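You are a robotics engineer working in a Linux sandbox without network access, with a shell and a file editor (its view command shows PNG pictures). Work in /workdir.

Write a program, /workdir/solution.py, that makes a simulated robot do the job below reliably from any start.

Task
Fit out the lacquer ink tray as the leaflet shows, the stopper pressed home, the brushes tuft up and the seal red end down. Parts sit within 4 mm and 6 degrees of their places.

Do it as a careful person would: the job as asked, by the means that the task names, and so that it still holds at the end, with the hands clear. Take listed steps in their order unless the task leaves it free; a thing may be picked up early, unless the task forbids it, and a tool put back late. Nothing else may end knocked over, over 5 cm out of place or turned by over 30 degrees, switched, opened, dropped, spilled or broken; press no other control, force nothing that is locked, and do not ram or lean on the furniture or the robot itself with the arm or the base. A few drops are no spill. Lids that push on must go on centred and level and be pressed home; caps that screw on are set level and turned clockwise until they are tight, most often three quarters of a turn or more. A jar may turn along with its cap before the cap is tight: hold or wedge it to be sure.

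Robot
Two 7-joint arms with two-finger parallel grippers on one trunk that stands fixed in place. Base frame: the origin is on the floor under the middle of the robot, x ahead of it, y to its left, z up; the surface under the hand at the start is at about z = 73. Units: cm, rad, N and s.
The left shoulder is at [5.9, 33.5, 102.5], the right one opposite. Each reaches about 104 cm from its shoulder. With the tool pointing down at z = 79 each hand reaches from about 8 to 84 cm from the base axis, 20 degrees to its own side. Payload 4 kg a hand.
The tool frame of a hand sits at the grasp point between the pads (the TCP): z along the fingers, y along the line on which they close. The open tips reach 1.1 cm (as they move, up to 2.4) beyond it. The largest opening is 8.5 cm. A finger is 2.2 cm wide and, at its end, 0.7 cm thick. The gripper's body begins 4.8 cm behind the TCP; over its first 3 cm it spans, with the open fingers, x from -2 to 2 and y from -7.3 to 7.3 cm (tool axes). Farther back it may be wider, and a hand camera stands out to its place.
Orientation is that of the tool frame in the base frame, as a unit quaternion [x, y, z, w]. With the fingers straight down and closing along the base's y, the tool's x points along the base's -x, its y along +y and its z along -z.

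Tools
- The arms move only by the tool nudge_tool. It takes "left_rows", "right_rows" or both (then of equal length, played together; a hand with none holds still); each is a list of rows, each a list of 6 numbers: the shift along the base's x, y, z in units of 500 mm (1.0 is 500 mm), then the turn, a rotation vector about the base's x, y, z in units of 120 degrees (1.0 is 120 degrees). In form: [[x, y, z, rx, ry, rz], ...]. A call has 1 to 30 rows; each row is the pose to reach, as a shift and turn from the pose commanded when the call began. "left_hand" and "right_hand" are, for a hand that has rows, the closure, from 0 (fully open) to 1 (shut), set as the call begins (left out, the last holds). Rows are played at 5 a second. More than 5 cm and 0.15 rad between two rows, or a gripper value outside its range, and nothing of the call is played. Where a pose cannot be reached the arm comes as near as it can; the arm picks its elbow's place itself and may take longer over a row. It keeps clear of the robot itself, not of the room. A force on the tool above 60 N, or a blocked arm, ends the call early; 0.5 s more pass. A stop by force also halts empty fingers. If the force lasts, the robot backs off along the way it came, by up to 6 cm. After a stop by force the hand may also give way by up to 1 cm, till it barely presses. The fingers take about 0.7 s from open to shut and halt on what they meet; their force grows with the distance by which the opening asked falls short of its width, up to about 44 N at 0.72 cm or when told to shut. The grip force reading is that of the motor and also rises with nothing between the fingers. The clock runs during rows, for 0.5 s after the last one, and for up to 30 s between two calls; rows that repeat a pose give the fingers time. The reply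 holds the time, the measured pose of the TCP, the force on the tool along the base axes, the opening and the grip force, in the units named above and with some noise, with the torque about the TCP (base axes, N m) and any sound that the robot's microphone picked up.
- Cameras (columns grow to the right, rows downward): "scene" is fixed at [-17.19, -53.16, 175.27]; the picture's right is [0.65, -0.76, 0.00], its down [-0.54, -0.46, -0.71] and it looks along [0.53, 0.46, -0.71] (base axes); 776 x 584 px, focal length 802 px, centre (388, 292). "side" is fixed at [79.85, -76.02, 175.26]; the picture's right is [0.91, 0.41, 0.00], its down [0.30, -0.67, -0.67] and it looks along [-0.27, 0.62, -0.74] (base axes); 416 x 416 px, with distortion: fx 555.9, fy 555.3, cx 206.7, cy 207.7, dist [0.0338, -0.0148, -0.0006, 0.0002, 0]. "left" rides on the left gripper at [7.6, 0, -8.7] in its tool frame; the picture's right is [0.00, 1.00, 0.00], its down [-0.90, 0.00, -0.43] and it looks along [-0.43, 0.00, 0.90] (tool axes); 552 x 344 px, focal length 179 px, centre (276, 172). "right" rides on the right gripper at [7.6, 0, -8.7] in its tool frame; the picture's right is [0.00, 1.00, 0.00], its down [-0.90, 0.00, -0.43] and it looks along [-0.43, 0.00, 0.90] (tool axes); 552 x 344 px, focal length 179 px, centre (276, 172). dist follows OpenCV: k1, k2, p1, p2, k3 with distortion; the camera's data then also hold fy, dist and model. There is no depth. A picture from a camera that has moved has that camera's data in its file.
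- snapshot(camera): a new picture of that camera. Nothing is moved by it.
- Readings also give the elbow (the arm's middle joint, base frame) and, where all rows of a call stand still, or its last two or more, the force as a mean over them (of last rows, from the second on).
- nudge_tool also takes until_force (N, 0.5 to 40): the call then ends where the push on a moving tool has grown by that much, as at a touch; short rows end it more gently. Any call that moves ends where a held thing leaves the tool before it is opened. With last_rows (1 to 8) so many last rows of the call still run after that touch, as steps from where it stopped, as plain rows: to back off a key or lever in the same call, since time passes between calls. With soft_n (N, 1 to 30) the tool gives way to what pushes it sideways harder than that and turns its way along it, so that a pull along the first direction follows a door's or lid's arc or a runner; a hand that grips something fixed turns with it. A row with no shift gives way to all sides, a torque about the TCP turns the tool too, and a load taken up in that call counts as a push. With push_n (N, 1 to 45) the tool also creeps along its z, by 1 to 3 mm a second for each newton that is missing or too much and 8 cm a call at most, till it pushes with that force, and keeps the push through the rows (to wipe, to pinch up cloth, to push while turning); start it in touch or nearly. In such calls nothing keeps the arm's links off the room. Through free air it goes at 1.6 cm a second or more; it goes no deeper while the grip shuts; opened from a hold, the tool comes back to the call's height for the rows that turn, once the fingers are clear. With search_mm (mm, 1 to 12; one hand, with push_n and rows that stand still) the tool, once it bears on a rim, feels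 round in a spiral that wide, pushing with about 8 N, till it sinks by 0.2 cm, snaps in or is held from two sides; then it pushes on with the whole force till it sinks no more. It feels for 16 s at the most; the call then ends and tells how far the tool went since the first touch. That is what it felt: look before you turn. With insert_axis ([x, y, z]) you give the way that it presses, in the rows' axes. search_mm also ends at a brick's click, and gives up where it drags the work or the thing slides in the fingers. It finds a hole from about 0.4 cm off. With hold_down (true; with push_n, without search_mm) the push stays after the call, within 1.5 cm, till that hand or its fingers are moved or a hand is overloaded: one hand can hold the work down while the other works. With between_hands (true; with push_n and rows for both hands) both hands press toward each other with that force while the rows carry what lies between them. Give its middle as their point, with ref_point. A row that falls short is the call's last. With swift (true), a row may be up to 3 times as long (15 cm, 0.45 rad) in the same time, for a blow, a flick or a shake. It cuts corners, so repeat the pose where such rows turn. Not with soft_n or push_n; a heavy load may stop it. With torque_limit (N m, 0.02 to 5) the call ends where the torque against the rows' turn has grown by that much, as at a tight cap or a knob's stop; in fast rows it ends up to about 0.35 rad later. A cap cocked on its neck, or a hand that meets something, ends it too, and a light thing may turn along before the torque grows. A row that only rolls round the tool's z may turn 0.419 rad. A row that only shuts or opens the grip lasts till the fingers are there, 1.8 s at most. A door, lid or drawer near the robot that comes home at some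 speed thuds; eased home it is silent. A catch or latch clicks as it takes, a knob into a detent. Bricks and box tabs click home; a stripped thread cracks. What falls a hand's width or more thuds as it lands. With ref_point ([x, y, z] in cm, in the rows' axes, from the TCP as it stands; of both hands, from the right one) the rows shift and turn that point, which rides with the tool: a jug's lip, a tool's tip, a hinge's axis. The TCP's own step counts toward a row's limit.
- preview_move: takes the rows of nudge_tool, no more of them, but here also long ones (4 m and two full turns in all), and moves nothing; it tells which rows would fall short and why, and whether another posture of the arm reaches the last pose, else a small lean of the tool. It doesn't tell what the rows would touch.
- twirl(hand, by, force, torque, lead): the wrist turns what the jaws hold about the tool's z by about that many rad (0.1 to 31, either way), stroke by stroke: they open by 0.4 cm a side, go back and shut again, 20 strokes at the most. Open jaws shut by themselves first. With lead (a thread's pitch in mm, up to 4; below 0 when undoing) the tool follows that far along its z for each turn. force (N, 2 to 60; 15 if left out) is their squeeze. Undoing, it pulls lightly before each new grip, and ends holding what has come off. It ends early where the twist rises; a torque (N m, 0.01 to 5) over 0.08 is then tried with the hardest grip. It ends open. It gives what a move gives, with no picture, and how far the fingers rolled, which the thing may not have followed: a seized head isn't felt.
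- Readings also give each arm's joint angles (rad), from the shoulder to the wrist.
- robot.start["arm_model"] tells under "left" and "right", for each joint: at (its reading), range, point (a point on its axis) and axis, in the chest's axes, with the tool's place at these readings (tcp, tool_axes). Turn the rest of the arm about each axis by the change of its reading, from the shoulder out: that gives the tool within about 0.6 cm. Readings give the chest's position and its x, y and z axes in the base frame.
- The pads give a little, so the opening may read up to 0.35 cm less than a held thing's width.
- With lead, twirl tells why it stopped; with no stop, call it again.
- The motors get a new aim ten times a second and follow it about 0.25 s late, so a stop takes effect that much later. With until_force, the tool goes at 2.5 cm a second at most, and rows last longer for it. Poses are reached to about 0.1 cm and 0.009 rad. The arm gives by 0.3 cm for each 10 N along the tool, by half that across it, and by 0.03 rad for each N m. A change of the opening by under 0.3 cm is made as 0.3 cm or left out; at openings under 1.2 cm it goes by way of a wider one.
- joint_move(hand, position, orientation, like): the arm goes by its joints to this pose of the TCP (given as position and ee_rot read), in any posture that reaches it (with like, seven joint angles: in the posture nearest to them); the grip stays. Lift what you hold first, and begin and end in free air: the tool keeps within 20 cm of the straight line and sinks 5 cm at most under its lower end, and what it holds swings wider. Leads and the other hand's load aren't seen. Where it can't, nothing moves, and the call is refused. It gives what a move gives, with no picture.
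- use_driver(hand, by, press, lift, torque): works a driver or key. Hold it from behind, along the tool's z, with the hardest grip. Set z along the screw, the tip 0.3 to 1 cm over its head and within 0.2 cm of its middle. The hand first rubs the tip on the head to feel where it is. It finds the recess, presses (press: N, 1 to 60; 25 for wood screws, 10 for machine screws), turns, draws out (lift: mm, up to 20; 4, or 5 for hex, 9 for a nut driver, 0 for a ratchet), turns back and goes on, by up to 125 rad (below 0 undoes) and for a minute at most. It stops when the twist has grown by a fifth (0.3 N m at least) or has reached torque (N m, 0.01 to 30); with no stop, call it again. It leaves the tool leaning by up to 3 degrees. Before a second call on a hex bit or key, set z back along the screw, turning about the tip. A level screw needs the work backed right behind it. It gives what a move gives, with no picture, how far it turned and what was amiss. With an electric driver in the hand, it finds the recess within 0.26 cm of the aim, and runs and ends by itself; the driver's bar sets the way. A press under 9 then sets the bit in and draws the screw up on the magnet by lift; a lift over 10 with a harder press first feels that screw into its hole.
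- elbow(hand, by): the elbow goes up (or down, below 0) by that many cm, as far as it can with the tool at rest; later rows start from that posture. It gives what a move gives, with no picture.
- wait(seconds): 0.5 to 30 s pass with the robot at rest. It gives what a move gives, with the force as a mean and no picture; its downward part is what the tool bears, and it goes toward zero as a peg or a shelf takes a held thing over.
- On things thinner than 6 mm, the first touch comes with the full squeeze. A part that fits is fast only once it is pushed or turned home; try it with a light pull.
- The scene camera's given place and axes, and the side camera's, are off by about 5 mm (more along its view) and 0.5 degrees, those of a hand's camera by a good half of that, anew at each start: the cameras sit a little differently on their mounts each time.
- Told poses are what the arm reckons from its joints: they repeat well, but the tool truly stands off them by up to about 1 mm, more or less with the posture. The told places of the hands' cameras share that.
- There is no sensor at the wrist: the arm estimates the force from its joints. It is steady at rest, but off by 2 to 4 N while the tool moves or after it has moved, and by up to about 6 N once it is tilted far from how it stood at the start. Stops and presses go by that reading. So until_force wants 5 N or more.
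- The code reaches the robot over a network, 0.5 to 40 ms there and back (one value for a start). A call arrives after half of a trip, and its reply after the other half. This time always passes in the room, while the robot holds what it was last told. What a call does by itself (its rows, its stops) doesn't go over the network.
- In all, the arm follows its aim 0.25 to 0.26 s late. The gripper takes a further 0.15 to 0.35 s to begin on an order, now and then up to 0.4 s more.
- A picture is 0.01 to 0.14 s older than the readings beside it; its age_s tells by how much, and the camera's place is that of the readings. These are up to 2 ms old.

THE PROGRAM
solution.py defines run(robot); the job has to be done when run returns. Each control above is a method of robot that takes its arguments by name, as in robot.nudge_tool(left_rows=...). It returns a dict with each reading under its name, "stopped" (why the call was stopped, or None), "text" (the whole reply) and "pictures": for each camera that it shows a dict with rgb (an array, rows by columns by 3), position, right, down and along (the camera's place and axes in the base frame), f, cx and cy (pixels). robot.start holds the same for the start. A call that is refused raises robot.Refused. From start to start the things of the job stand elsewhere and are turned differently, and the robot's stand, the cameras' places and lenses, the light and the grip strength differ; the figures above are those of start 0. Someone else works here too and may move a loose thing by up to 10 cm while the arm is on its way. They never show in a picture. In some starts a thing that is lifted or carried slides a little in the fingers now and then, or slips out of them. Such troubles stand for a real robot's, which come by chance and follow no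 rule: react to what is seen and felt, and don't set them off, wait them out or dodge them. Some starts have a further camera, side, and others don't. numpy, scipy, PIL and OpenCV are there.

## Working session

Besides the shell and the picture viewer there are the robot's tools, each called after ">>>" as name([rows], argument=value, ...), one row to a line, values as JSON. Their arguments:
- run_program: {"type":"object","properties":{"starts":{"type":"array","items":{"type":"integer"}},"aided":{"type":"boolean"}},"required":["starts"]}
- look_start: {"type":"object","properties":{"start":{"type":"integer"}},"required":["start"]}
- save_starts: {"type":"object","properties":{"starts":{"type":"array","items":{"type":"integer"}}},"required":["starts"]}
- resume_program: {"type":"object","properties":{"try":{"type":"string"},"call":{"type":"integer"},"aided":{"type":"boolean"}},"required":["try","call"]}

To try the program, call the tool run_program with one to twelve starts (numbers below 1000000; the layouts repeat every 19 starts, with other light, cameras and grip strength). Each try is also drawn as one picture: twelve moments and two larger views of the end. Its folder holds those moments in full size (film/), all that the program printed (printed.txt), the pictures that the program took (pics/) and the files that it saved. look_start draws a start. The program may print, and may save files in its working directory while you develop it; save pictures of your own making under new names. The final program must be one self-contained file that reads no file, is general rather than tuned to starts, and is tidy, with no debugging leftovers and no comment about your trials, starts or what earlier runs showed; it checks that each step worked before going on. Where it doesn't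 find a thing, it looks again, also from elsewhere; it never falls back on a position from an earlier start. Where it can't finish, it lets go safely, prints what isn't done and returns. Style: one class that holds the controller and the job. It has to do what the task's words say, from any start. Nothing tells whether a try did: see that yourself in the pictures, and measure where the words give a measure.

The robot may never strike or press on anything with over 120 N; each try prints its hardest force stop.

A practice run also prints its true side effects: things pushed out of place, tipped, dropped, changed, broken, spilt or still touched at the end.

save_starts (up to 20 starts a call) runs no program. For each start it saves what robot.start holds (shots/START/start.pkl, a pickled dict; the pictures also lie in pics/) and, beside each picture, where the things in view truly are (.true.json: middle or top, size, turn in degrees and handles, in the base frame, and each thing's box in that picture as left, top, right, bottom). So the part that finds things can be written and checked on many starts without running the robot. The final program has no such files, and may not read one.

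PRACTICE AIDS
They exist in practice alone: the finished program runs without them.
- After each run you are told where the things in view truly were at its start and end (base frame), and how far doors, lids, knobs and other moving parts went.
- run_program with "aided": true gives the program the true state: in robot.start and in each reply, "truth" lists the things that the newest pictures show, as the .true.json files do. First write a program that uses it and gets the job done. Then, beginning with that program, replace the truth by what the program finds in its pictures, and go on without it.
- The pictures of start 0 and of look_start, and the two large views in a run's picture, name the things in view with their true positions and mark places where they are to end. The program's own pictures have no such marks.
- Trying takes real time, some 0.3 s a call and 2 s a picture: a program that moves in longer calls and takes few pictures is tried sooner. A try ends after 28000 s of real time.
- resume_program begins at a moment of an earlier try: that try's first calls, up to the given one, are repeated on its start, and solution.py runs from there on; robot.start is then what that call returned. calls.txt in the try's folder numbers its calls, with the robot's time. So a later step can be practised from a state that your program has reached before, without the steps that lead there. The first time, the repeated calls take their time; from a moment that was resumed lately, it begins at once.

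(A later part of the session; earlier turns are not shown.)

View /workdir/v/a.png

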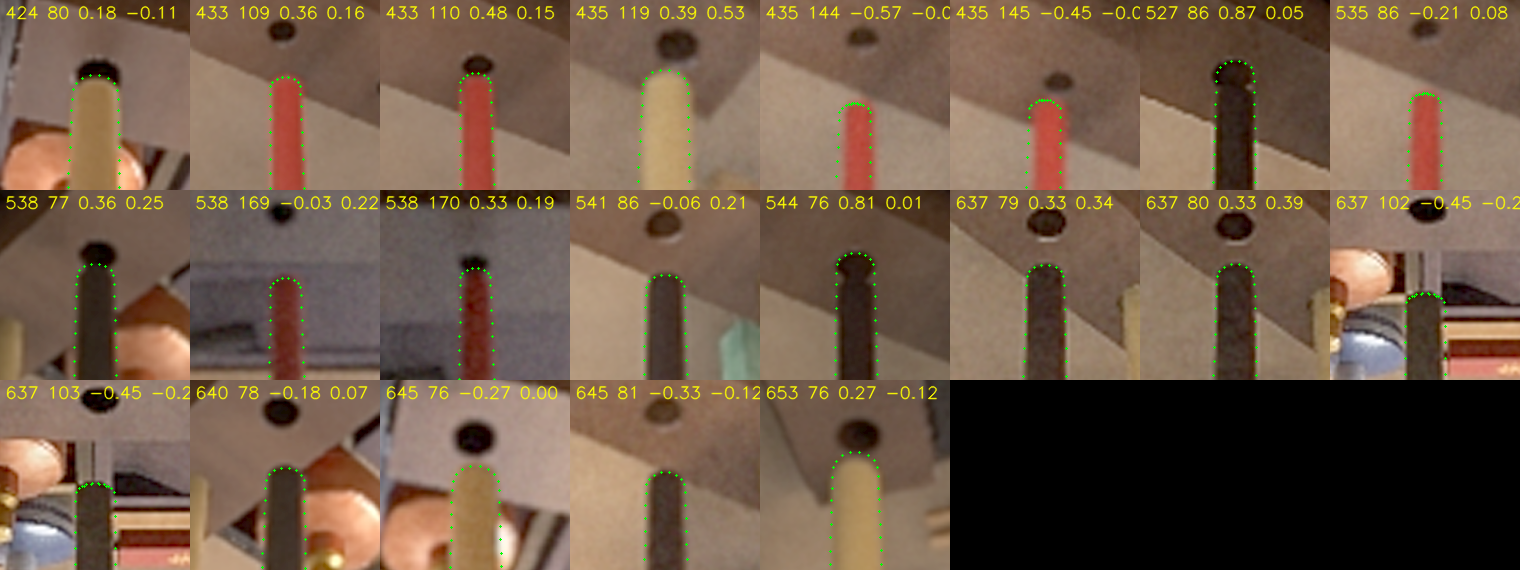

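```bash
cd /workdir && wc -l src/* && cat src/f_job.py | sed -n 1,420p
```

```text
   295 src/a_geometry.py
   224 src/b_models.py
   137 src/c_vision.py
   336 src/d_finder.py
   119 src/e_planner.py
   808 src/f_job.py
  1919 total


# ------------------------------------------------------------------------------------- the job

# The leaflet's order. A name that comes again stands for a second look at that part.
STEPS = ["short divider", "long divider", "long divider", "inkstone", "rest", "pot", "dropper", "lid", "stopper",
         "dropper", "ink stick", "stand", "bamboo brush", "black brush", "red brush", "seal",
         "inkstone", "lid", "dropper", "stopper", "ink stick", "bamboo brush", "black brush", "red brush", "seal"]
HOVER, LOOK_GAP, PASSING_GAP = 3.0, 5.0, 2.6
SAFE_HEIGHT, TURNING_PLACE = 104.0, np.array([50.0, 25.0, 138.0])
PRESS_FORCE, SIDEWAYS_GIVE = 48.0, 0.012
PROBES = [(0.0, 0.0), (0.001, 0.0), (-0.1, 0.0), (0.1, 0.0), (0.0, 0.1), (0.0, -0.1), (-0.2, 0.0), (0.2, 0.0),
          (0.1, 0.1), (-0.1, -0.1), (0.1, -0.1), (-0.1, 0.1)]


class InkTrayJob:
    """Drives the robot, keeps track of where everything is, and works through the leaflet.

    A step that goes wrong raises RuntimeError; the hand then lets go safely and the step begins anew.
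    """

    def __init__(self, robot):
        self.robot, self.reading = robot, robot.start
        self.parts = kit()
        self.cameras = {hand: inverse(self.tool(hand)) @ view_of(robot.start["pictures"][hand]).pose for hand in SIDE}
        self.board_colours = {hand: np.array(BOARD_COLOUR) for hand in SIDE}
        self.views, self.survey_views, self.count = [], [], 0
        self.poses, self.since, self.missing, self.staged, self.done = {}, {}, set(), set(), set()
        self.board, self.fixed = None, [box((-50.0, 150.0), (-100.0, 100.0), (0.0, TABLE_HEIGHT + BOARD), "board")]
        self.ground = self.base = relief_of(self.fixed)
        self.hand, self.held, self.width, self.grasp, self.hold = "right", None, None, None, None

    # ---- moving

    def tool(self, hand=None):
        hand = hand or self.hand
        pose = shift(*self.reading[f"{hand}_position"])
        pose[:3, :3] = Rotation.from_quat(self.reading[f"{hand}_ee_rot"]).as_matrix()
        return pose

    def gap(self, hand=None):
        return self.reading[f"{hand or self.hand}_finger_gap"]

    def force(self):
        return np.array(self.reading[f"{self.hand}_force"])

    def command(self, control, **arguments):
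        """Calls a control of the robot and makes sure that a held part is still there."""
        try:
            self.reading = getattr(self.robot, control)(**arguments)
        except self.robot.Refused as refusal:
            raise RuntimeError(f"the robot refused a move: {refusal}") from refusal
        if self.held:
            self.put(self.held, self.tool() @ self.hold)
            if self.gap() < self.width - 0.35 or "left the tool" in (self.reading["stopped"] or ""):
                self.missing.add(self.held)
                self.held = None
                raise RuntimeError("it slipped from the fingers")

    def play(self, poses, gap=None, **options):
        """Takes the working hand through these poses. Returns whether something stopped it."""
        if gap is not None:
            options[f"{self.hand}_hand"] = float(np.clip(1 - gap / FULL_GAP, 0, 1))
        origin = self.tool()
        while len(poses):
            steps = np.array([difference(origin, pose) for pose in poses[:30]])
            count = int(np.cumprod(np.linalg.norm(steps[:, 3:], axis=1) < 2.8).sum())
            self.command("nudge_tool", **{f"{self.hand}_rows": (steps[:count] / ROW_UNITS).tolist()}, **options)
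            if self.reading["stopped"]:
                return True
            origin, poses = poses[count - 1], poses[count:]
        return False

    def glide(self, goal, pace=1.5, **options):
        """Moves the tool straight to a pose. Returns whether something stopped it."""
        return self.play(paced(straight(self.tool(), goal), pace), **options)

    def trim(self, goal, slack):
        """Moves the tool to a nearby pose, until its tips or the foot of its load are within about the slack."""
        points = gripper_points(round(self.gap(), 1))[0]
        if self.held:
            corners = self.parts[self.held].corners
            points = carry(self.hold, corners[corners[:, 2] < 0.2])
        for allowed in slack * np.linspace(0.7, 1.4, 8):
            errors = (carry(self.tool(), points) - carry(goal, points)) * (1.0, 1.0, 0.3)
            if np.linalg.norm(errors, axis=1).max() < allowed or self.glide(goal, until_force=9.0):
                break

    def grip(self, gap):
        self.play([self.tool()] * 2, gap)

    def sweep_to(self, goal, gap=None):
        """Takes the tool straight up, across above all things, and straight down. Returns whether it got there."""
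        start, joints = self.tool(), np.array(self.reading[f"{self.hand}_joint angles"])
        routes, relief = [], widened(self.relief(), 1.2)
        for poses, righted, detour in sweeps(start, goal, np.array([45.0, 20.0 * SIDE[self.hand], 0.0])):
            poses[:, 2, 3] = self.safe_heights(relief, poses, max(self.gap(), gap or 0))
            angles, cost = postures(self.hand, poses[np.r_[0:400:14, -1]])
            if abs(np.diff(angles, axis=0)).max() < 0.9 and abs(angles[0, 6] - joints[6]) < 2.0:
                routes.append((cost[1:-1].max() + detour + righted * (3.0 if self.held else 0.3), poses))
        cost, poses = min(routes, key=lambda route: route[0], default=(np.inf, None))
        if cost == np.inf:
            return False
        pace = 3.5 if self.held else 4.5
        if start[2, 3] < poses[0, 2, 3] - 0.3:
            self.glide(poses[0], pace)
        rows = paced(poses, pace)
        if goal[2, 3] < poses[-1, 2, 3] - 0.3:
            rows += [poses[-1], *paced(straight(poses[-1], goal), 2.5)]
        self.play(rows[:-1] + [goal], gap)
        return (abs(difference(self.tool(), goal)) < np.repeat([0.5, 0.04], 3)).all()

    def travel(self, goal, gap=None):
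        """Brings the tool to a pose. Where rows do not lead there, the arm's joints first turn it high up."""
        if self.sweep_to(goal, gap):
            return
        wrist = TURNING_PLACE * (1.0, SIDE[self.hand], 1.0)
        before, after = (shift(*wrist) @ shift(*WRIST * pose[:3, 2] - pose[:3, 3]) @ pose for pose in (self.tool(), goal))
        if not self.sweep_to(before):
            self.glide(shift(z=max(SAFE_HEIGHT - self.tool()[2, 3], 0.0)) @ self.tool(), 3.5)
        self.command("joint_move", hand=self.hand, position=after[:3, 3].tolist(),
                     orientation=Rotation.from_matrix(after[:3, :3]).as_quat().tolist(),
                     like=postures(self.hand, after)[0].tolist())
        if not self.sweep_to(goal, gap):
            raise RuntimeError("the arm does not get there")

    def safe_heights(self, relief, poses, gap):
        """The heights at which the tool and its load can pass through these poses: rising early, sinking late."""
        points = np.vstack(gripper_points(round(gap, 1))[1:])
        if self.held:
            points = np.vstack([points, carry(self.hold, self.parts[self.held].edges.points[::3])])
        some = np.r_[0:len(poses):6, len(poses) - 1]
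        needed = poses[some, 2, 3] - headroom(relief, carry(np.float32(poses[some]), points)) + 1.2
        way = np.r_[0, np.linalg.norm(np.diff(poses[:, :2, 3], axis=0), axis=1).cumsum()]
        ramps = needed - 0.6 * np.maximum(abs(way[:, None] - way[some]) - 6.0, 0)
        return np.maximum(ramps.max(1), poses[:, 2, 3])

    def use(self, hand):
        """Makes this hand the working one, with the other out of its way."""
        if hand != self.hand:
            self.park()
            self.hand = hand

    def park(self):
        self.visit(upright(50.0, 46.0 * SIDE[self.hand], 100.0), spread=180)

    def visit(self, goal, gap=None, spread=30):
        """Travels to a pose, turned by up to the spread or leaning forward where that suits the arm."""
        turns = np.array([(yaw, lean) for yaw in range(-spread, spread + 1, 10) for lean in (0, 10, 20, 30)])
        goals = np.array([stepped(goal, difference(np.eye(4), turn("y", -lean) @ turn("z", yaw))) for yaw, lean in turns])
        self.travel(goals[(self.discomfort(self.hand, goals) + ((turns / (spread, 30)) ** 2).sum(1) / 2).argmin()], gap)

    def discomfort(self, hand, tools):
        """How awkward each pose of the tool is for this arm, coming from where it stands."""
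        lean = np.degrees(np.arccos(np.clip(-tools[..., 2, 2], -1, 1)))
        wrists = tools[..., :3, 3] - WRIST * tools[..., :3, 2]
        usable = ((lean < MAX_LEAN) & (np.minimum(tools[..., 1, 3] * SIDE[hand], wrists[..., 1] * SIDE[hand]) > -22)
                  & (np.hypot(wrists[..., 0], wrists[..., 1]) > 26))
        result = np.full(lean.shape, np.inf)
        if usable.any():
            angles, cost = postures(hand, tools[usable])
            travel = 0.1 * abs(angles[:, 6] - self.reading[f"{hand}_joint angles"][6]) + 0.4 * (hand != self.hand)
            result[usable] = cost + travel + 0.5 * (lean[usable] / 45) ** 2
        return result

    def choose(self, tools, cost):
        """The best of these poses of the tool for either hand; that hand becomes the working one."""
        costs = np.array([cost + self.discomfort(hand, tools) for hand in SIDE])
        if costs.min() == np.inf:
            raise RuntimeError("no hand gets near it")
        hand, index = np.unravel_index(costs.argmin(), costs.shape)
        self.use(list(SIDE)[hand])
        return tools[index]

    # ---- knowing what is where

    def look(self, hand=None):
        """Takes a picture with a hand's camera, by default that of the working hand."""
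        hand = hand or self.hand
        view = view_of(self.robot.snapshot(camera=hand)["pictures"][hand])
        view.hand, view.gap, view.tool, view.number = hand, self.gap(hand), self.tool(hand), self.count
        view.pose = view.tool @ self.cameras[hand]
        self.count += 1
        if self.held:
            self.since[self.held] = view.number
        else:
            self.views = self.views[-9:] + [view]
        return view

    def lay_board(self, pose):
        """Notes the board's pose, and the heights of all that is fixed."""
        self.board, self.fixed = pose, placed(pose, ground_solids() + fixture_solids())
        self.ground = relief_of(self.fixed + placed(pose, [CLUTTER]))
        self.base = relief_of(placed(pose, ground_solids() + [RACK_BASE]))

    def riders(self, name):
        """All that is seated in a thing, directly or not."""
        seated = [other for other in self.done if self.parts[other].host == name]
        return seated + [rider for other in seated for rider in self.riders(other)]

    def put(self, name, pose):
        """Notes a thing's pose; what is seated in it goes along."""
        for rider in self.riders(name):
            self.poses[rider] = pose @ inverse(self.poses[name]) @ self.poses[rider]
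        self.poses[name] = pose

    def model(self, name):
        """What a thing looks like; one that has gone missing has taken along what is seated in it."""
        part = self.parts[name]
        solids = [solid for rider in self.riders(name)
                  for solid in placed(inverse(self.poses[name]) @ self.poses[rider], self.parts[rider].solids)]
        if name not in self.missing or not solids:
            return part
        return SimpleNamespace(**{**vars(part), **vars(model_of(part.solids + solids, 0.7))})

    def relief(self, without=None):
        """The heights of everything but what is held, and one more thing."""
        omitted = {other for name in (without, self.held) if name for other in (name, *self.riders(name))}
        return relief_of([solid for name, pose in self.poses.items() if name not in omitted
                          for solid in placed(pose, self.parts[name].solids)], self.ground)

    def floors(self, name):
        """The lowest and the highest surface on which the thing might lie."""
        if name == "tray":
            return self.base, self.base
        fixtures = [] if "brush" in name else self.fixed
        low = relief_of(fixtures + placed(self.poses["tray"], self.parts["tray"].solids[:1]), self.base)
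        return widened(low, -0.3), widened(self.relief(without=name), 0.2)

    def sights(self, name, views):
        """What these views tell about one thing, with all others drawn where they are known to be."""
        sights, model = [], self.model(name)
        lost = self.missing.difference(self.riders(name))
        omitted = {name}.union(lost, *map(self.riders, lost))
        for view in views:
            gripper = gripper_solids(view.gap)[:9] + ([FINGER_SHADE] if view.gap < 1.25 else [])
            scene = {"gripper": (view.tool, gripper), len(self.fixed): (np.eye(4), self.fixed)}
            scene.update({other: (pose, self.parts[other].solids) for other, pose in self.poses.items()
                          if other not in omitted and self.since[other] <= view.number})
            for key, (pose, solids) in scene.items():
                relative = inverse(view.pose) @ pose
                if key not in view.layers or (abs(view.layers[key][0] - relative) > (0.003, 0.003, 0.003, 0.08)).any():
                    view.layers[key] = relative, render(view, placed(pose, solids))
            sights.append(sight_of(view, [view.layers[key][1] for key in scene], model, self.board_colours[view.hand]))
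        return sights

    def recent(self, name):
        """The views taken since the thing last moved, the newest last."""
        views = {view.number: view for view in self.survey_views + self.views}
        return [views[number] for number in sorted(views) if number >= self.since.get(name, 0)]

    def find(self, name, views, area, count=10):
        """Searches an area in these views for a thing. Returns its likeliest pose and the support for that."""
        part, sights, floors = self.model(name), self.sights(name, views), self.floors(name)
        trials = []
        for attitude in part.attitudes:
            spin = len(part.symmetries) > 4 and attitude[2, 2] > 0.9
            yaws = [0] if spin else np.arange(0, 360, 6 if part.size.max() > 12 else 12)
            yaws = np.arange(-132, -45, 6) if name == "tray" else yaws
            trials += seeds(sights, part, [turn("z", yaw) @ laid(part, attitude) for yaw in yaws], floors[0], area,
                            count // 2 if trials else count)

        def promise(pose):
            totals = judge(clearest(sights, part, pose, 4), part, pose)
            usual = abs(abs(pose[2, 2]) - abs(part.attitudes[0][2, 2])) < 0.1
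            level = np.allclose(levelled(part, pose), pose, atol=0.01)
            return merit(totals) / (totals[1] + totals[3] + 20) ** 0.75 * (0.7 + 0.15 * usual + 0.15 * level)

        trials = [polish(clearest(sights, part, pose, 2), part, pose, leeway(part, 0.7), floors, True, 3) for pose in trials]
        best = max((settle(clearest(sights, part, pose, 4), part, pose, 0.4, floors)
                    for pose in sorted(trials, key=promise)[-(count + 2) // 3:]), key=promise)
        return best, judge(clearest(sights, part, best, 4), part, best)

    def overlook(self, hand, yaw=0.0):
        """Looks down on this hand's half of the board from four places."""
        self.use(hand)
        views = []
        for outward, ahead in ((28, 0), (28, 15), (12, 15), (10, 0)):
            self.visit(self.board @ upright(-SIDE[hand] * outward, ahead, 24.0, 90 + yaw), FULL_GAP)
            views.append(self.look())
        return views

    def find_tray(self):
        """Finds the tray from where the hands stand, or else from further places."""
        views, places = [self.look(hand) for hand in SIDE], [(45.0, -12.0), (65.0, -5.0), (55.0, -30.0)]
        while True:
            pose, totals = self.find("tray", views, ((25, 85), (-35, 35)))
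            if quality(totals) > SEEN:
                return flat(pose, TABLE_HEIGHT + BOARD)
            if not places:
                raise RuntimeError("the tray is not to be seen")
            self.use("left")
            self.use("right")
            self.visit(upright(*places.pop(0), 102.0))
            views.append(self.look())

    def correct_camera(self, views):
        """Learns the working camera's true place and its colours from these views of the board."""
        self.cameras[self.hand] = calibrate(views, self.cameras[self.hand])
        for view in views:
            view.pose = view.tool @ self.cameras[self.hand]
        self.board_colours[self.hand] = np.median(np.vstack(
            [sight.view.colours[::2, ::2][sight.expected == 1] for sight in self.sights("tray", views)]), 0)
        for view in views:
            view.features = None

    def discover(self, names):
        """Finds these parts in turn in the survey's views. Returns how much of the pictures they explain together."""
        self.poses = {name: pose for name, pose in self.poses.items() if name not in names}
        self.missing.difference_update(names)
        explained = 0.0
        for name in names:
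            self.poses[name], totals = self.find(name, self.survey_views, self.board_area())
            self.since[name], explained = 0, explained + merit(totals)
            if quality(totals) < GLIMPSED:
                self.missing.add(name)
        return explained

    def survey(self):
        """Finds the tray, corrects both cameras, and finds all the parts. One divider can pass for the other."""
        self.poses["tray"], self.since["tray"] = self.find_tray(), 0
        self.lay_board(self.poses["tray"])
        for hand in SIDE:
            views = self.overlook(hand)
            self.visit(self.board @ upright(0.0, -3.0, 12.0, 90 + 170 * SIDE[hand]))
            views.append(self.look())
            self.correct_camera(views)
            self.survey_views += views
        pose = settle(self.sights("tray", self.survey_views), self.parts["tray"], self.board, 0.5, self.floors("tray"))
        self.poses["tray"] = flat(pose, self.board[2, 3])
        self.lay_board(self.poses["tray"])
        self.discover(list(self.parts)[1:])
        self.discover(max(itertools.permutations(("short divider", "long divider")), key=self.discover))
        for name in sorted(self.missing):
            self.locate(name)

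    def board_area(self):
        return around(carry(self.board, np.array([2.5, 4.0, 0.0])), 22.0, 38.0)

    def peek(self, name, earlier=(), wide=False):
        """Looks at a thing, or widely at the ground round it, from a telling side unlike the earlier views."""
        part, pose, relief = self.parts[name], self.poses[name], self.relief(without=name)
        if wide:
            pose = shift(z=self.board[2, 3] - carry(pose, part.middle)[2]) @ pose
        target, aspects = carry(pose, part.middle), pose[:3, :3] @ part.aspects.T
        options = [(yaw, rise, lean, stretch) for yaw in range(0, 360, 15) for rise in (25, 40, 55, 70)
                   for lean in (0, 20, 40) if -30 < 65 - rise - lean < 16 for stretch in (1.0, 1.25, 1.6, 2.0, 2.6)]
        tools = np.array([upright(0, 0, 0, yaw, lean) for yaw, _, lean, _ in options])
        ways = np.array([-(turn("z", yaw) @ turn("y", rise))[:3, 0] for yaw, rise, _, _ in options])
        stretches = np.array(options)[:, 3]
        eyes = ways * stretches[:, None] * (22.0 if wide else max(9.0, 0.75 * part.size.max()))
        tools[:, :3, 3] = target + eyes - carry(tools, self.cameras["left"][:3, 3])
        cost = 3 * np.log(stretches) - (4 * ways[:, 2] if wide else 3 * (ways @ aspects).max(1))
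        local = carry(inverse(tools @ self.cameras["left"]) @ pose, part.edges.points[::7])
        cost += 8 * ((abs(local[..., :2] / local[..., 2:] - (0.0, -0.3)) > (1.3, 0.6)).any(-1)).mean(-1)
        cost += sum(2 * np.maximum(ways @ unit(view.pose[:3, 3] - target), 0) ** 6 for view in earlier)
        cost += 4 * (headroom(widened(relief, 0.3), target + np.linspace(0.1, 1, 30)[:, None] * eyes[:, None]) < 0)
        points = carry(np.float32(tools), np.vstack(gripper_points(LOOK_GAP)[1:]))
        cost[headroom(widened(self.relief(), 1.5), points) < (6.0 if wide else 1.5)] = np.inf
        self.travel(self.choose(tools, cost), LOOK_GAP)
        return self.look()

    def nearest(self, name, count):
        """The sights of the newest view and of the nearest other ones that were taken since a thing last moved."""
        *older, newest = self.recent(name)
        middle = carry(self.poses[name], self.parts[name].middle)
        older = [view for view in older if angle(middle - view.pose[:3, 3], view.pose[:3, 2]) < 42]
        older.sort(key=lambda view: np.linalg.norm(middle - view.pose[:3, 3]))
        return self.sights(name, [newest, *older[:count - 1]])

    def track(self, name):
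        """Fits a thing anew with the newest view. Returns whether that shows it, at its place or moved from it."""
        part, pose, floors, sights = self.parts[name], self.poses[name], self.floors(name), self.nearest(name, 3)
        found, _ = self.find(name, [sights[0].view], around(carry(pose, part.middle), 11.0, 11.0), 3)
        guesses = [pose, found] if 0.4 < apart(part, pose, found) < 1.5 else [pose]
        if part.size.max() < 3.0:
            spot = shift(*carry(pose, part.middle)[:2], pose[2, 3])
            guesses += [spot @ turn("z", yaw) @ laid(part, part.attitudes[0]) for yaw in range(0, 360, 45)]
        guesses = [polish(sights, part, each, leeway(part, 0.3), floors, True, 4) for each in guesses]
        pose = settle(sights, part, max(guesses, key=lambda each: merit(judge(sights, part, each))), 0.3, floors)
        seen = max(settle(sights[:1], part, pose, 0.5, floors), found, key=lambda each: merit(judge(sights[:1], part, each)))
        nudged = align(sights[:1], part, pose, springs([0.1] * 3 + [0.5] * 3))
        joint, alone = (judge(sights[:1], part, each) for each in (nudged, seen))
        if not (borne_out(joint) or borne_out(alone)):
            return False
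        if (quality(alone) > quality(joint) + 0.15 or not borne_out(joint)) and apart(part, pose, seen) > 0.3:
            pose, self.since[name] = seen, sights[0].view.number
        twins = (pose @ np.array([np.eye(4), *part.twins])[:, None] @ part.symmetries).reshape(-1, 4, 4)
        self.put(name, twins[(twins * self.poses[name])[:, :3, :3].sum((1, 2)).argmax()])
        return True

    def search(self, name, earlier_searches):
        """Looks for a missing thing: at first round its last place, then all over the board from changing sides."""
        self.since[name] = max(self.since[name], self.count - 1)
        if not earlier_searches:
            self.peek(name, [self.peek(name, wide=True)], wide=True)
            area = around(carry(self.poses[name], self.parts[name].middle), 14.0, 14.0)
            pose, totals = self.find(name, self.recent(name), area)
        if earlier_searches or quality(totals) < SEEN:
            for hand in SIDE:
                self.overlook(hand, (0.0, 60.0, -60.0)[earlier_searches % 3])
            pose, totals = self.find(name, self.recent(name), self.board_area())
        if quality(totals) > GLIMPSED:
            self.put(name, pose)
            self.missing.discard(name)

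    def resolve(self, name, trust=0.0):
        """Chooses among a thing's pose and its twins. Returns whether the choice is clear."""
        pose, clear = likeliest(self.nearest(name, 3), self.parts[name], self.poses[name], trust)
        self.put(name, pose)
        return clear

    def locate(self, name):
        """Looks at a thing from close by, from several sides if need be, until its pose is beyond doubt."""
        views, searches = [], 0
        while name not in self.missing or searches < 3:
            if name in self.missing:
                self.search(name, searches)
                views, searches = [], searches + 1
                continue
```

```bash
cd /workdir && sed -n 420,810p src/f_job.py
```

```text
                continue
            views.append(self.peek(name, views or self.views[-1:]))
            if not self.track(name):
                self.missing.add(name)
            elif self.resolve(name) or len(views) == 3:
                return
        raise RuntimeError(f"the {name} is not to be found")

    # ---- planning

    def seat(self, name):
        return self.poses[self.parts[name].host] @ self.parts[name].seat

    def transfer(self, name, source, target, allowance=0.0, skew=np.eye(4)):
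        """The best way to take a part at one pose and let go of it at another, or up to the allowance above.

        With a skew the fingers come turned, to reach further or to find room, and the part follows as they shut.
        """
        part, relief = self.parts[name], self.relief(without=name)
        frames = [squared(part, pose) @ part.symmetries for pose in (source, target)]
        sites, allowances = [site_of(relief, placed(pose, part.solids)) for pose in (source, target)], (0.1, allowance)
        best = None
        for pinch, hand in itertools.product(part.pinches, SIDE):
            grasps, own = grasps_of(part, pinch)
            pads = shift(z=fingertip(pinch.width) - 0.7)
            skews = pads @ skew @ inverse(pads), np.eye(4)
            ends = [self.discomfort(hand, poses @ grasps[:, grasps.shape[1] // 2, None] @ each)
                    for poses, each in zip(frames, skews)]
            turns, places = np.nonzero(np.isfinite(own + sum(table.min(1) for table in ends)[:, None]))
            grasps, own, ends = grasps[turns, places], own[turns, places], [table[turns] for table in ends]
            for table, poses, each, site, drop in zip(ends, frames, skews, sites, allowances):
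                tips = carry(np.float32(grasps @ each), gripper_points(pinch.width)[0]).reshape(-1, 3)
                room = headroom(site.shut, carry(np.float32(poses), tips).reshape(len(poses), len(own), 16, 3))
                table[room.T < 0.12 - drop] = np.inf

            def examine(end, rows, columns):
                tools = frames[end][columns] @ grasps[rows] @ skews[end]
                cost, gaps, _ = fit_at(sites[end], tools, pinch.width, allowances[end])
                beyond = np.isinf(postures(hand, tools)[1] + postures(hand, shift(z=HOVER) @ tools)[1])
                return np.where(beyond, np.inf, cost), gaps, tools

            found = cheapest(own, ends, lambda *index: examine(*index)[0], best.cost if best else np.inf)
            if found:
                cost, row, columns = found
                _, (gap,), (tool,) = examine(0, [row], columns[:1])
                best = SimpleNamespace(cost=cost, hand=hand, tool=tool, gap=gap, pinch=pinch, grasp=grasps[row],
                                       target=target, allowance=allowance, skew=skew)
        return best

    def resting_places(self, name, slenderness=6.0):
        """Poses on the bare board, well clear of all else, in which a part can be set down, unless it is too slender."""
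        part, relief = self.parts[name], self.relief(without=name)
        room = CELL * cv2.distanceTransform(np.uint8(abs(relief - self.board[2, 3]) < 0.05), cv2.DIST_L2, 5)
        spot = RELIEF_ORIGIN + CELL * np.array(np.unravel_index(room.argmax(), room.shape))
        attitudes = {tuple(np.round((attitude @ twin)[2, :3], 1) + 0.0): attitude @ twin
                     for twin in (*part.twins, np.eye(4)) for attitude in part.attitudes}
        poses = [shift(*spot, self.board[2, 3]) @ turn("z", yaw) @ laid(part, attitude)
                 for attitude in attitudes.values() if abs(attitude[2, :3]) @ part.size < slenderness * part.size.min()
                 for yaw in range(0, 360, 45)]
        return [pose for pose in poses if headroom(relief, carry(pose, part.edges.points)) > -0.05]

    def plan(self, name):
        """The next transfer of a part: into its seat, or to a place from which it can be taken in a better way."""
        source, seat, allowance = self.poses[name], self.seat(name), self.parts[name].allowance
        rolls = [turn("x", roll) for roll in (0, -8, 8, -16, 16)]
        direct = next(filter(None, (self.transfer(name, source, seat, allowance, roll) for roll in rolls)), None)
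        if direct and (direct.cost < 6.5 or name in self.staged):
            return direct
        stages = []
        for place in self.resting_places(name):
            onward = self.transfer(name, place, seat, allowance)
            if onward or angle(place[2, :3], source[2, :3]) < 35:
                stages.append((onward.cost if onward else np.inf, place))
        stages.sort(key=lambda stage: stage[0])
        for skew in [turn("z", twist) for twist in (0, -20, 20, -35, 35)] + rolls[1:]:
            for cost, place in stages:
                if direct and direct.cost < cost + 1.5:
                    break
                first = self.transfer(name, source, place, 0.0, skew)
                if first and not (direct and direct.cost < first.cost + 1.5):
                    return first
            if direct:
                return direct
        raise RuntimeError("the fingers cannot take it where it lies")

    def placing(self, targets, allowance):
        """The best of these poses for the part as it is held, with the opening and the height for letting go."""
        part, relief, options = self.parts[self.held], self.relief(), []
        for target in targets:
            tools = target @ part.symmetries @ inverse(self.hold)
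            cost, gaps, drops = fit_at(site_of(relief, placed(target, part.solids)), tools, self.width, allowance)
            cost += self.discomfort(self.hand, tools)
            best = cost.argmin()
            options.append(SimpleNamespace(cost=cost[best], target=target, symmetry=part.symmetries[best],
                                           gap=gaps[best], drop=drops[best]))
        if not options or min(option.cost for option in options) == np.inf:
            raise RuntimeError("it cannot be set down as it is held")
        return min(options, key=lambda option: option.cost)

    # ---- handling

    def approach(self, name):
        """Brings the open hand over a part, and plans anew until a look from there bears the plan out."""
        for _ in range(4):
            plan, before = self.plan(name), self.poses[name]
            self.use(plan.hand)
            self.travel(shift(z=HOVER) @ plan.tool, plan.gap)
            self.look()
            if not self.track(name):
                self.missing.add(name)
            if name in self.missing or apart(self.parts[name], before, self.poses[name]) > 0.8:
                self.locate(name)
                continue
            self.resolve(name, CLEAR)
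            plan = self.transfer(name, self.poses[name], plan.target, plan.allowance, plan.skew)
            if plan and plan.hand == self.hand:
                return plan
        raise RuntimeError("it does not stay in its place")

    def take(self, name, plan):
        """Grips a part as planned and lifts it a little."""
        above, width = shift(z=HOVER) @ plan.tool, plan.pinch.width
        if (abs(difference(self.tool(), above)) > np.repeat([0.7, 0.1], 3)).any():
            self.travel(above, plan.gap)
        if abs(self.gap() - plan.gap) > 0.3:
            self.grip(plan.gap)
        self.trim(above, 0.2)
        if not self.glide(plan.tool, until_force=8.0):
            self.trim(plan.tool, 0.14)
        if self.tool()[2, 3] > plan.tool[2, 3] + 0.25:
            raise RuntimeError("the fingers met something on their way down")
        off = difference(np.eye(4), inverse(self.tool()) @ plan.tool)
        self.since[name] = self.count
        self.missing.add(name)
        self.clasp(width - 0.35, width + 0.35 if plan.skew[0, 0] == 1 else plan.gap - 0.2)
        self.missing.discard(name)
        self.held, self.width = name, round(self.gap(), 1)
        self.hold = self.grasp = rigid(off * (1, 0, 1, 0, 1, 0)) @ inverse(plan.grasp)
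        self.glide(shift(z=1.5) @ self.tool(), 0.8)
        if self.gap() > width + 0.1 and len(self.parts[name].symmetries) <= 4:
            raise RuntimeError("it sits askew in the fingers")

    def clasp(self, least, most):
        """Shuts the fingers, and opens them again unless they halt between these openings."""
        gap = self.gap()
        self.grip(0.0)
        if not least < self.gap() < most:
            self.grip(gap)
            raise RuntimeError("the fingers did not close on it")

    def meeting(self, name, taker):
        """Where to hold the part for the other hand, and the grasp with which that can take it and seat it."""
        part, seat = self.parts[name], self.seat(name)
        width = part.pinches[0].width
        grasps = np.array([shift(x, 0.0, part.size[2] + fingertip(width) - 1.0) @ DOWN @ turn("z", flip)
                           for x in np.arange(-4.0, 4.1, 0.5) for flip in (0, 180)])
        cost = fit_at(site_of(self.relief(), placed(seat, part.solids)), seat @ grasps, width, 0.0)[0]
        cost += self.discomfort(taker, seat @ grasps) + part.heft * abs(grasps[:, 0, 3])
        giver, points = placed(inverse(self.hold), gripper_solids(PASSING_GAP)), np.vstack(gripper_points(PASSING_GAP)[1:])
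        cost += [np.inf if clearance(carry(grasp, points), giver).min() < 1.5 else 0.0 for grasp in grasps]
        poses = np.array([shift(x, 0.0, 99.0) @ turn("z", yaw) @ turn("x", roll)
                          for x in (45.0, 55.0) for yaw in range(0, 360, 15) for roll in (-45, 45)])
        tools = poses @ inverse(self.hold)
        cost = cost + self.discomfort(taker, poses[:, None] @ grasps)
        cost += (self.discomfort(self.hand, tools) + 20 * SIDE[self.hand] * tools[:, 1, 2])[:, None]
        if cost.min() == np.inf:
            raise RuntimeError("the other hand cannot take it")
        place, grasp = np.unravel_index(cost.argmin(), cost.shape)
        return tools[place], grasps[grasp]

    def pass_over(self, name):
        """Passes a part that is held by its top and bottom to the other hand, which takes it by its sides."""
        giver, (taker,) = self.hand, set(SIDE) - {self.hand}
        place, grasp = self.meeting(name, taker)
        self.travel(place)
        self.sight_load(self.look())
        tool, width = self.poses[name] @ grasp, self.parts[name].pinches[0].width
        self.hand, self.held, keeper = taker, None, giver
        try:
            self.travel(tool @ shift(z=-10.0), PASSING_GAP)
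            self.glide(tool, until_force=8.0)
            self.trim(tool, 0.14)
            self.clasp(width - 0.35, width + 0.35)
            off = difference(np.eye(4), inverse(self.tool()) @ tool)
            self.hold = self.grasp = rigid(off * (1, 0, 1, 0, 1, 0)) @ inverse(grasp)
            self.hand, self.width, keeper = giver, round(self.gap(), 1), taker
            self.grip(PASSING_GAP)
        finally:
            self.glide(self.tool() @ shift(z=-10.0))
            self.use(keeper)
            self.held = name

    def sight_load(self, view, touched=False):
        """Corrects the held part's pose. Carried, it may have slid down the pads; touched, swivelled on them."""
        part, pose, sights = self.parts[self.held], view.tool @ self.grasp, self.sights(self.held, [view])
        pads, axis = carry(view.tool, np.array([0.0, 0.0, fingertip(self.width) - 0.8])), view.tool[:3, 1]
        slides, swivels = (grid.ravel() for grid in np.meshgrid(np.arange(0.0, 0.05 if touched else 2.5, 0.08),
                                                                np.linspace(-1.0, 1.0, 21) ** 3))
        steps = np.c_[np.outer(slides, unit(axis * axis[2] - (0, 0, 1))), np.outer(swivels * 1.5 / part.size.max(), axis)]
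        trials = stepped(pose, steps, pads)
        totals = support([witness(sights[0], part, pose)], trials)
        doubt = (0.05 if touched else 0.14) * steps.any(1) + 0.2 * abs(swivels)
        pose = trials[(merit(totals) / (totals[1] + totals[3] + 1).mean() - doubt).argmax()]
        stiffness = springs([0.06, 0.05, 0.06, 0.4, 2.0, 0.4], view.tool[:3, :3])
        self.put(self.held, align(sights, part, pose, stiffness, (3, 2, 2), about=carry(inverse(pose), pads)))
        self.grasp, self.hold = inverse(view.tool) @ pose, inverse(view.tool) @ self.poses[self.held]

    def sight_seat(self, name, view):
        """A part's seat as this view shows it. The noted pose of its host is corrected as well."""
        part = self.parts[name]
        host, pose, sights = self.parts[part.host], self.poses[part.host], self.sights(part.host, [view])
        moved = polish(sights, host, pose, leeway(host, 0.4) * (1, 1, 0.03, 0.03, 0.03, 1), rounds=6)
        rivals = [align(sights, host, each, springs([0.3, 0.3, 0.05, 0.25, 0.25, 2.0]), (3, 2, 2), about=part.seat[:3, 3])
                  for each in (pose, flat(moved, pose[2, 3]))]
        fits = [quality(judge(sights, host, rival), trust=12.0) for rival in rivals]
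        if max(fits) < GLIMPSED:
            self.missing.update((part.host, "tray"))
            raise RuntimeError(f"the {part.host} is not in its place")
        seen = rivals[int(fits[1] > fits[0] + 0.05)]
        self.put(part.host, flat(seen, pose[2, 3]))
        return seen @ part.seat

    def insert(self, name):
        """Sets the held part into its seat: aims by sight, then lowers it by touch until it is in its guides.

        Sight leaves open how far off the part's foot is; a touch on the rim tells that, too.
        """
        part, placing = self.parts[name], self.placing([self.seat(name)], self.parts[name].allowance + 0.5)
        seat, across, standoff = self.seat(name), np.eye(4), 1.8 if part.depth > 2.0 else 0.8

        def aim(height):
            return shift(z=height) @ across @ seat @ placing.symmetry @ inverse(self.hold)

        self.travel(aim(part.depth + 2.5))
        for count, (x, y) in enumerate(PROBES):
            for height in (0.3,) if count else (standoff, 0.3):
                view = self.look()
                self.sight_load(view, touched=count > 0)
                seat = self.sight_seat(name, view)
                across = shift(*(flat(view.tool, 0.0)[:3, :2] @ (x, y)))
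                self.trim(aim(part.depth + height), min(height / 5, 0.16))
            site = site_of(self.relief(), placed(seat, part.solids))
            _, gap, drop = fit_at(site, aim(0.0)[None], self.width, 9.0)[:, 0]
            touched = self.glide(aim(min(drop, part.allowance) or -0.6), 0.5, until_force=6.0)
            height = self.tool()[2, 3] - aim(0.0)[2, 3]
            if not touched or height < part.snug or part.depth <= 0.5 and count >= 2:
                return self.release(gap)
            if height > part.depth / 2 and (abs(height - part.depth) > 0.25 or part.depth > 2.0):
                ray = (self.cameras[self.hand] - self.hold)[:3, 3]
                self.grasp = self.hold = shift(*ray * (part.depth - height) / (self.tool()[2, :3] @ ray)) @ self.hold
            self.glide(shift(z=standoff) @ self.tool())
        self.missing.update((part.host, "tray"))
        raise RuntimeError("it does not go in")

    def set_down(self, places):
        """Sets the held part down on the board, at the best of these places."""
        placing = self.placing(places, 0.8)
        tool = placing.target @ placing.symmetry
        self.travel(shift(z=2.0) @ tool @ inverse(self.hold))
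        self.sight_load(self.look())
        self.trim(shift(z=1.0) @ tool @ inverse(self.hold), 0.3)
        self.glide(shift(z=placing.drop or -1.2) @ tool @ inverse(self.hold), 0.5, until_force=6.0)
        self.release(placing.gap)

    def release(self, gap):
        self.since[self.held], self.held = self.count, None
        self.grip(gap)
        self.glide(shift(z=HOVER + 0.5) @ self.tool())

    def let_go(self):
        """Frees the hand after a step went wrong."""
        if self.held:
            self.glide(shift(z=2.0) @ self.tool())
            try:
                self.set_down(self.resting_places(self.held, np.inf))
            except RuntimeError:
                if self.held:
                    self.glide(shift(z=-20.0) @ self.tool(), until_force=6.0)
                    self.release(self.width + 1.0)
        else:
            self.glide(shift(z=HOVER) @ self.tool())

    def press(self, name):
        """Presses a part home with the shut fingers in small steps that keep the push straight, then eases off."""
        top = carry(self.poses[name], np.r_[0.0, 0.0, self.parts[name].size[2]])
        tools = np.array([upright(*top, yaw) @ shift(z=-fingertip(0.0)) for yaw in range(0, 360, 15)])
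        tool = self.choose(tools, fit_at(site_of(self.relief(without=name), []), tools, 0.0, 0.0)[0])
        self.travel(shift(z=1.5) @ tool, 0.0)
        self.trim(shift(z=0.8) @ tool, 0.12)
        idle = self.force()
        self.glide(shift(z=-0.6) @ tool, 0.5, until_force=7.0)
        spot, way, home = self.tool()[:3, 3], np.zeros(3), False
        for _ in range(18):
            push, snapped = self.force() - idle, "snap" in self.reading["text"]
            if home or push[2] > PRESS_FORCE or self.tool()[2, 3] < tool[2, 3] - 0.9:
                break
            step = np.r_[(spot - self.tool()[:3, 3] + SIDEWAYS_GIVE * push)[:2], -0.2]
            self.play([shift(*step) @ self.tool()] * 3)
            way, home = way + step, snapped
        self.glide(shift(*-way + (0.0, 0.0, 0.3)) @ self.tool(), 0.2)
        self.glide(shift(z=HOVER + 1.0) @ self.tool())
        if not home and push[2] < PRESS_FORCE:
            raise RuntimeError("it does not take the push")

    def misfit(self, name, pose, seat):
        """How far a part at this pose is from a seat, where 1 is as far as it may be."""
        part = self.parts[name]
        off = max(np.linalg.norm(carry(pose, point) - carry(seat, point)) for point in (np.zeros(3), part.middle * (0, 0, 1)))
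        if len(part.symmetries) > 4:
            return max(off / 0.4, angle(pose[:3, 2], seat[:3, 2]) / 6)
        turns = [np.linalg.norm(difference(seat, pose @ symmetry)[3:]) for symmetry in part.symmetries]
        return max(off / 0.4, np.degrees(min(turns)) / 6)

    def seated(self, name, view):
        """Whether this view shows a part in its seat, the right way round."""
        part, seat = self.parts[name], self.sight_seat(name, view)
        sights, floors = self.sights(name, [view]), (np.full(RELIEF_SHAPE, seat[2, 3], np.float32), self.floors(name)[1])
        snug = polish(sights, part, seat, np.array([part.play, part.play, 0.001, 0.001, 0.001, 0.001]) / 2, rounds=6)
        loose = polish(sights, part, seat, leeway(part, 0.4), floors)
        rivals = [align(sights, part, snug, springs([part.play, part.play, 0.04, 0.3, 0.3, 2.0]), (3, 2, 2)),
                  align(sights, part, loose, springs([0.2] * 3 + [3] * 3), (2, 2))]
        fits = [quality(judge(sights, part, rival)) for rival in rivals]
        pose = rivals[int(fits[1] > fits[0] + 0.15)]
        twin, clear = likeliest(sights, part, pose)
        pose = twin if clear else pose
        if max(fits) < GLIMPSED or self.misfit(name, pose, seat) > 0.8:
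            return False
        self.put(name, pose)
        return True

    # ---- the leaflet's steps

    def move(self, name):
        """Takes a part to its seat, or first to a place where it is easier to take. Returns whether it is seated."""
        plan = self.approach(name)
        self.take(name, plan)
        if plan.pinch.passing:
            self.pass_over(name)
        elif np.linalg.norm((plan.target - self.seat(name))[:3, 3]) > 1.5:
            self.set_down([plan.target])
            self.staged.add(name)
            return False
        self.insert(name)
        return self.seated(name, self.look())

    def attempt(self, name):
        """One go at a step, or a second look at one that is done. Returns whether the part is then in its seat."""
        for host in ("tray", self.parts[name].host):
            if host in self.missing:
                self.locate(host)
        if name in self.done and self.seated(name, self.peek(name)):
            return True
        self.done.discard(name)
        self.locate(name)
        near = self.misfit(name, self.poses[name], self.seat(name)) < 1.2
        if not (near and self.seated(name, self.views[-1]) or self.move(name)):
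            return False
        if name == "stopper":
            self.press(name)
            return self.seated(name, self.peek(name))
        return True

    def fit(self, name):
        """Brings a part into its seat, trying again where that goes wrong."""
        trouble = "it does not stay in its seat"
        for _ in range(8):
            try:
                if self.attempt(name):
                    self.done.add(name)
                    return
            except RuntimeError as error:
                trouble = error
                self.let_go()
        raise RuntimeError(f"{name}: {trouble}")

    def run(self):
        try:
            self.survey()
            for name in STEPS:
                self.fit(name)
            self.park()
        except RuntimeError as error:
            print(f"Stopped ({error}).")
        undone = [name for name in dict.fromkeys(STEPS) if name not in self.done]
        print("Not done: " + ", ".join(undone) if undone else "The ink tray is fitted out.")


def run(robot):
    InkTrayJob(robot).run()
```

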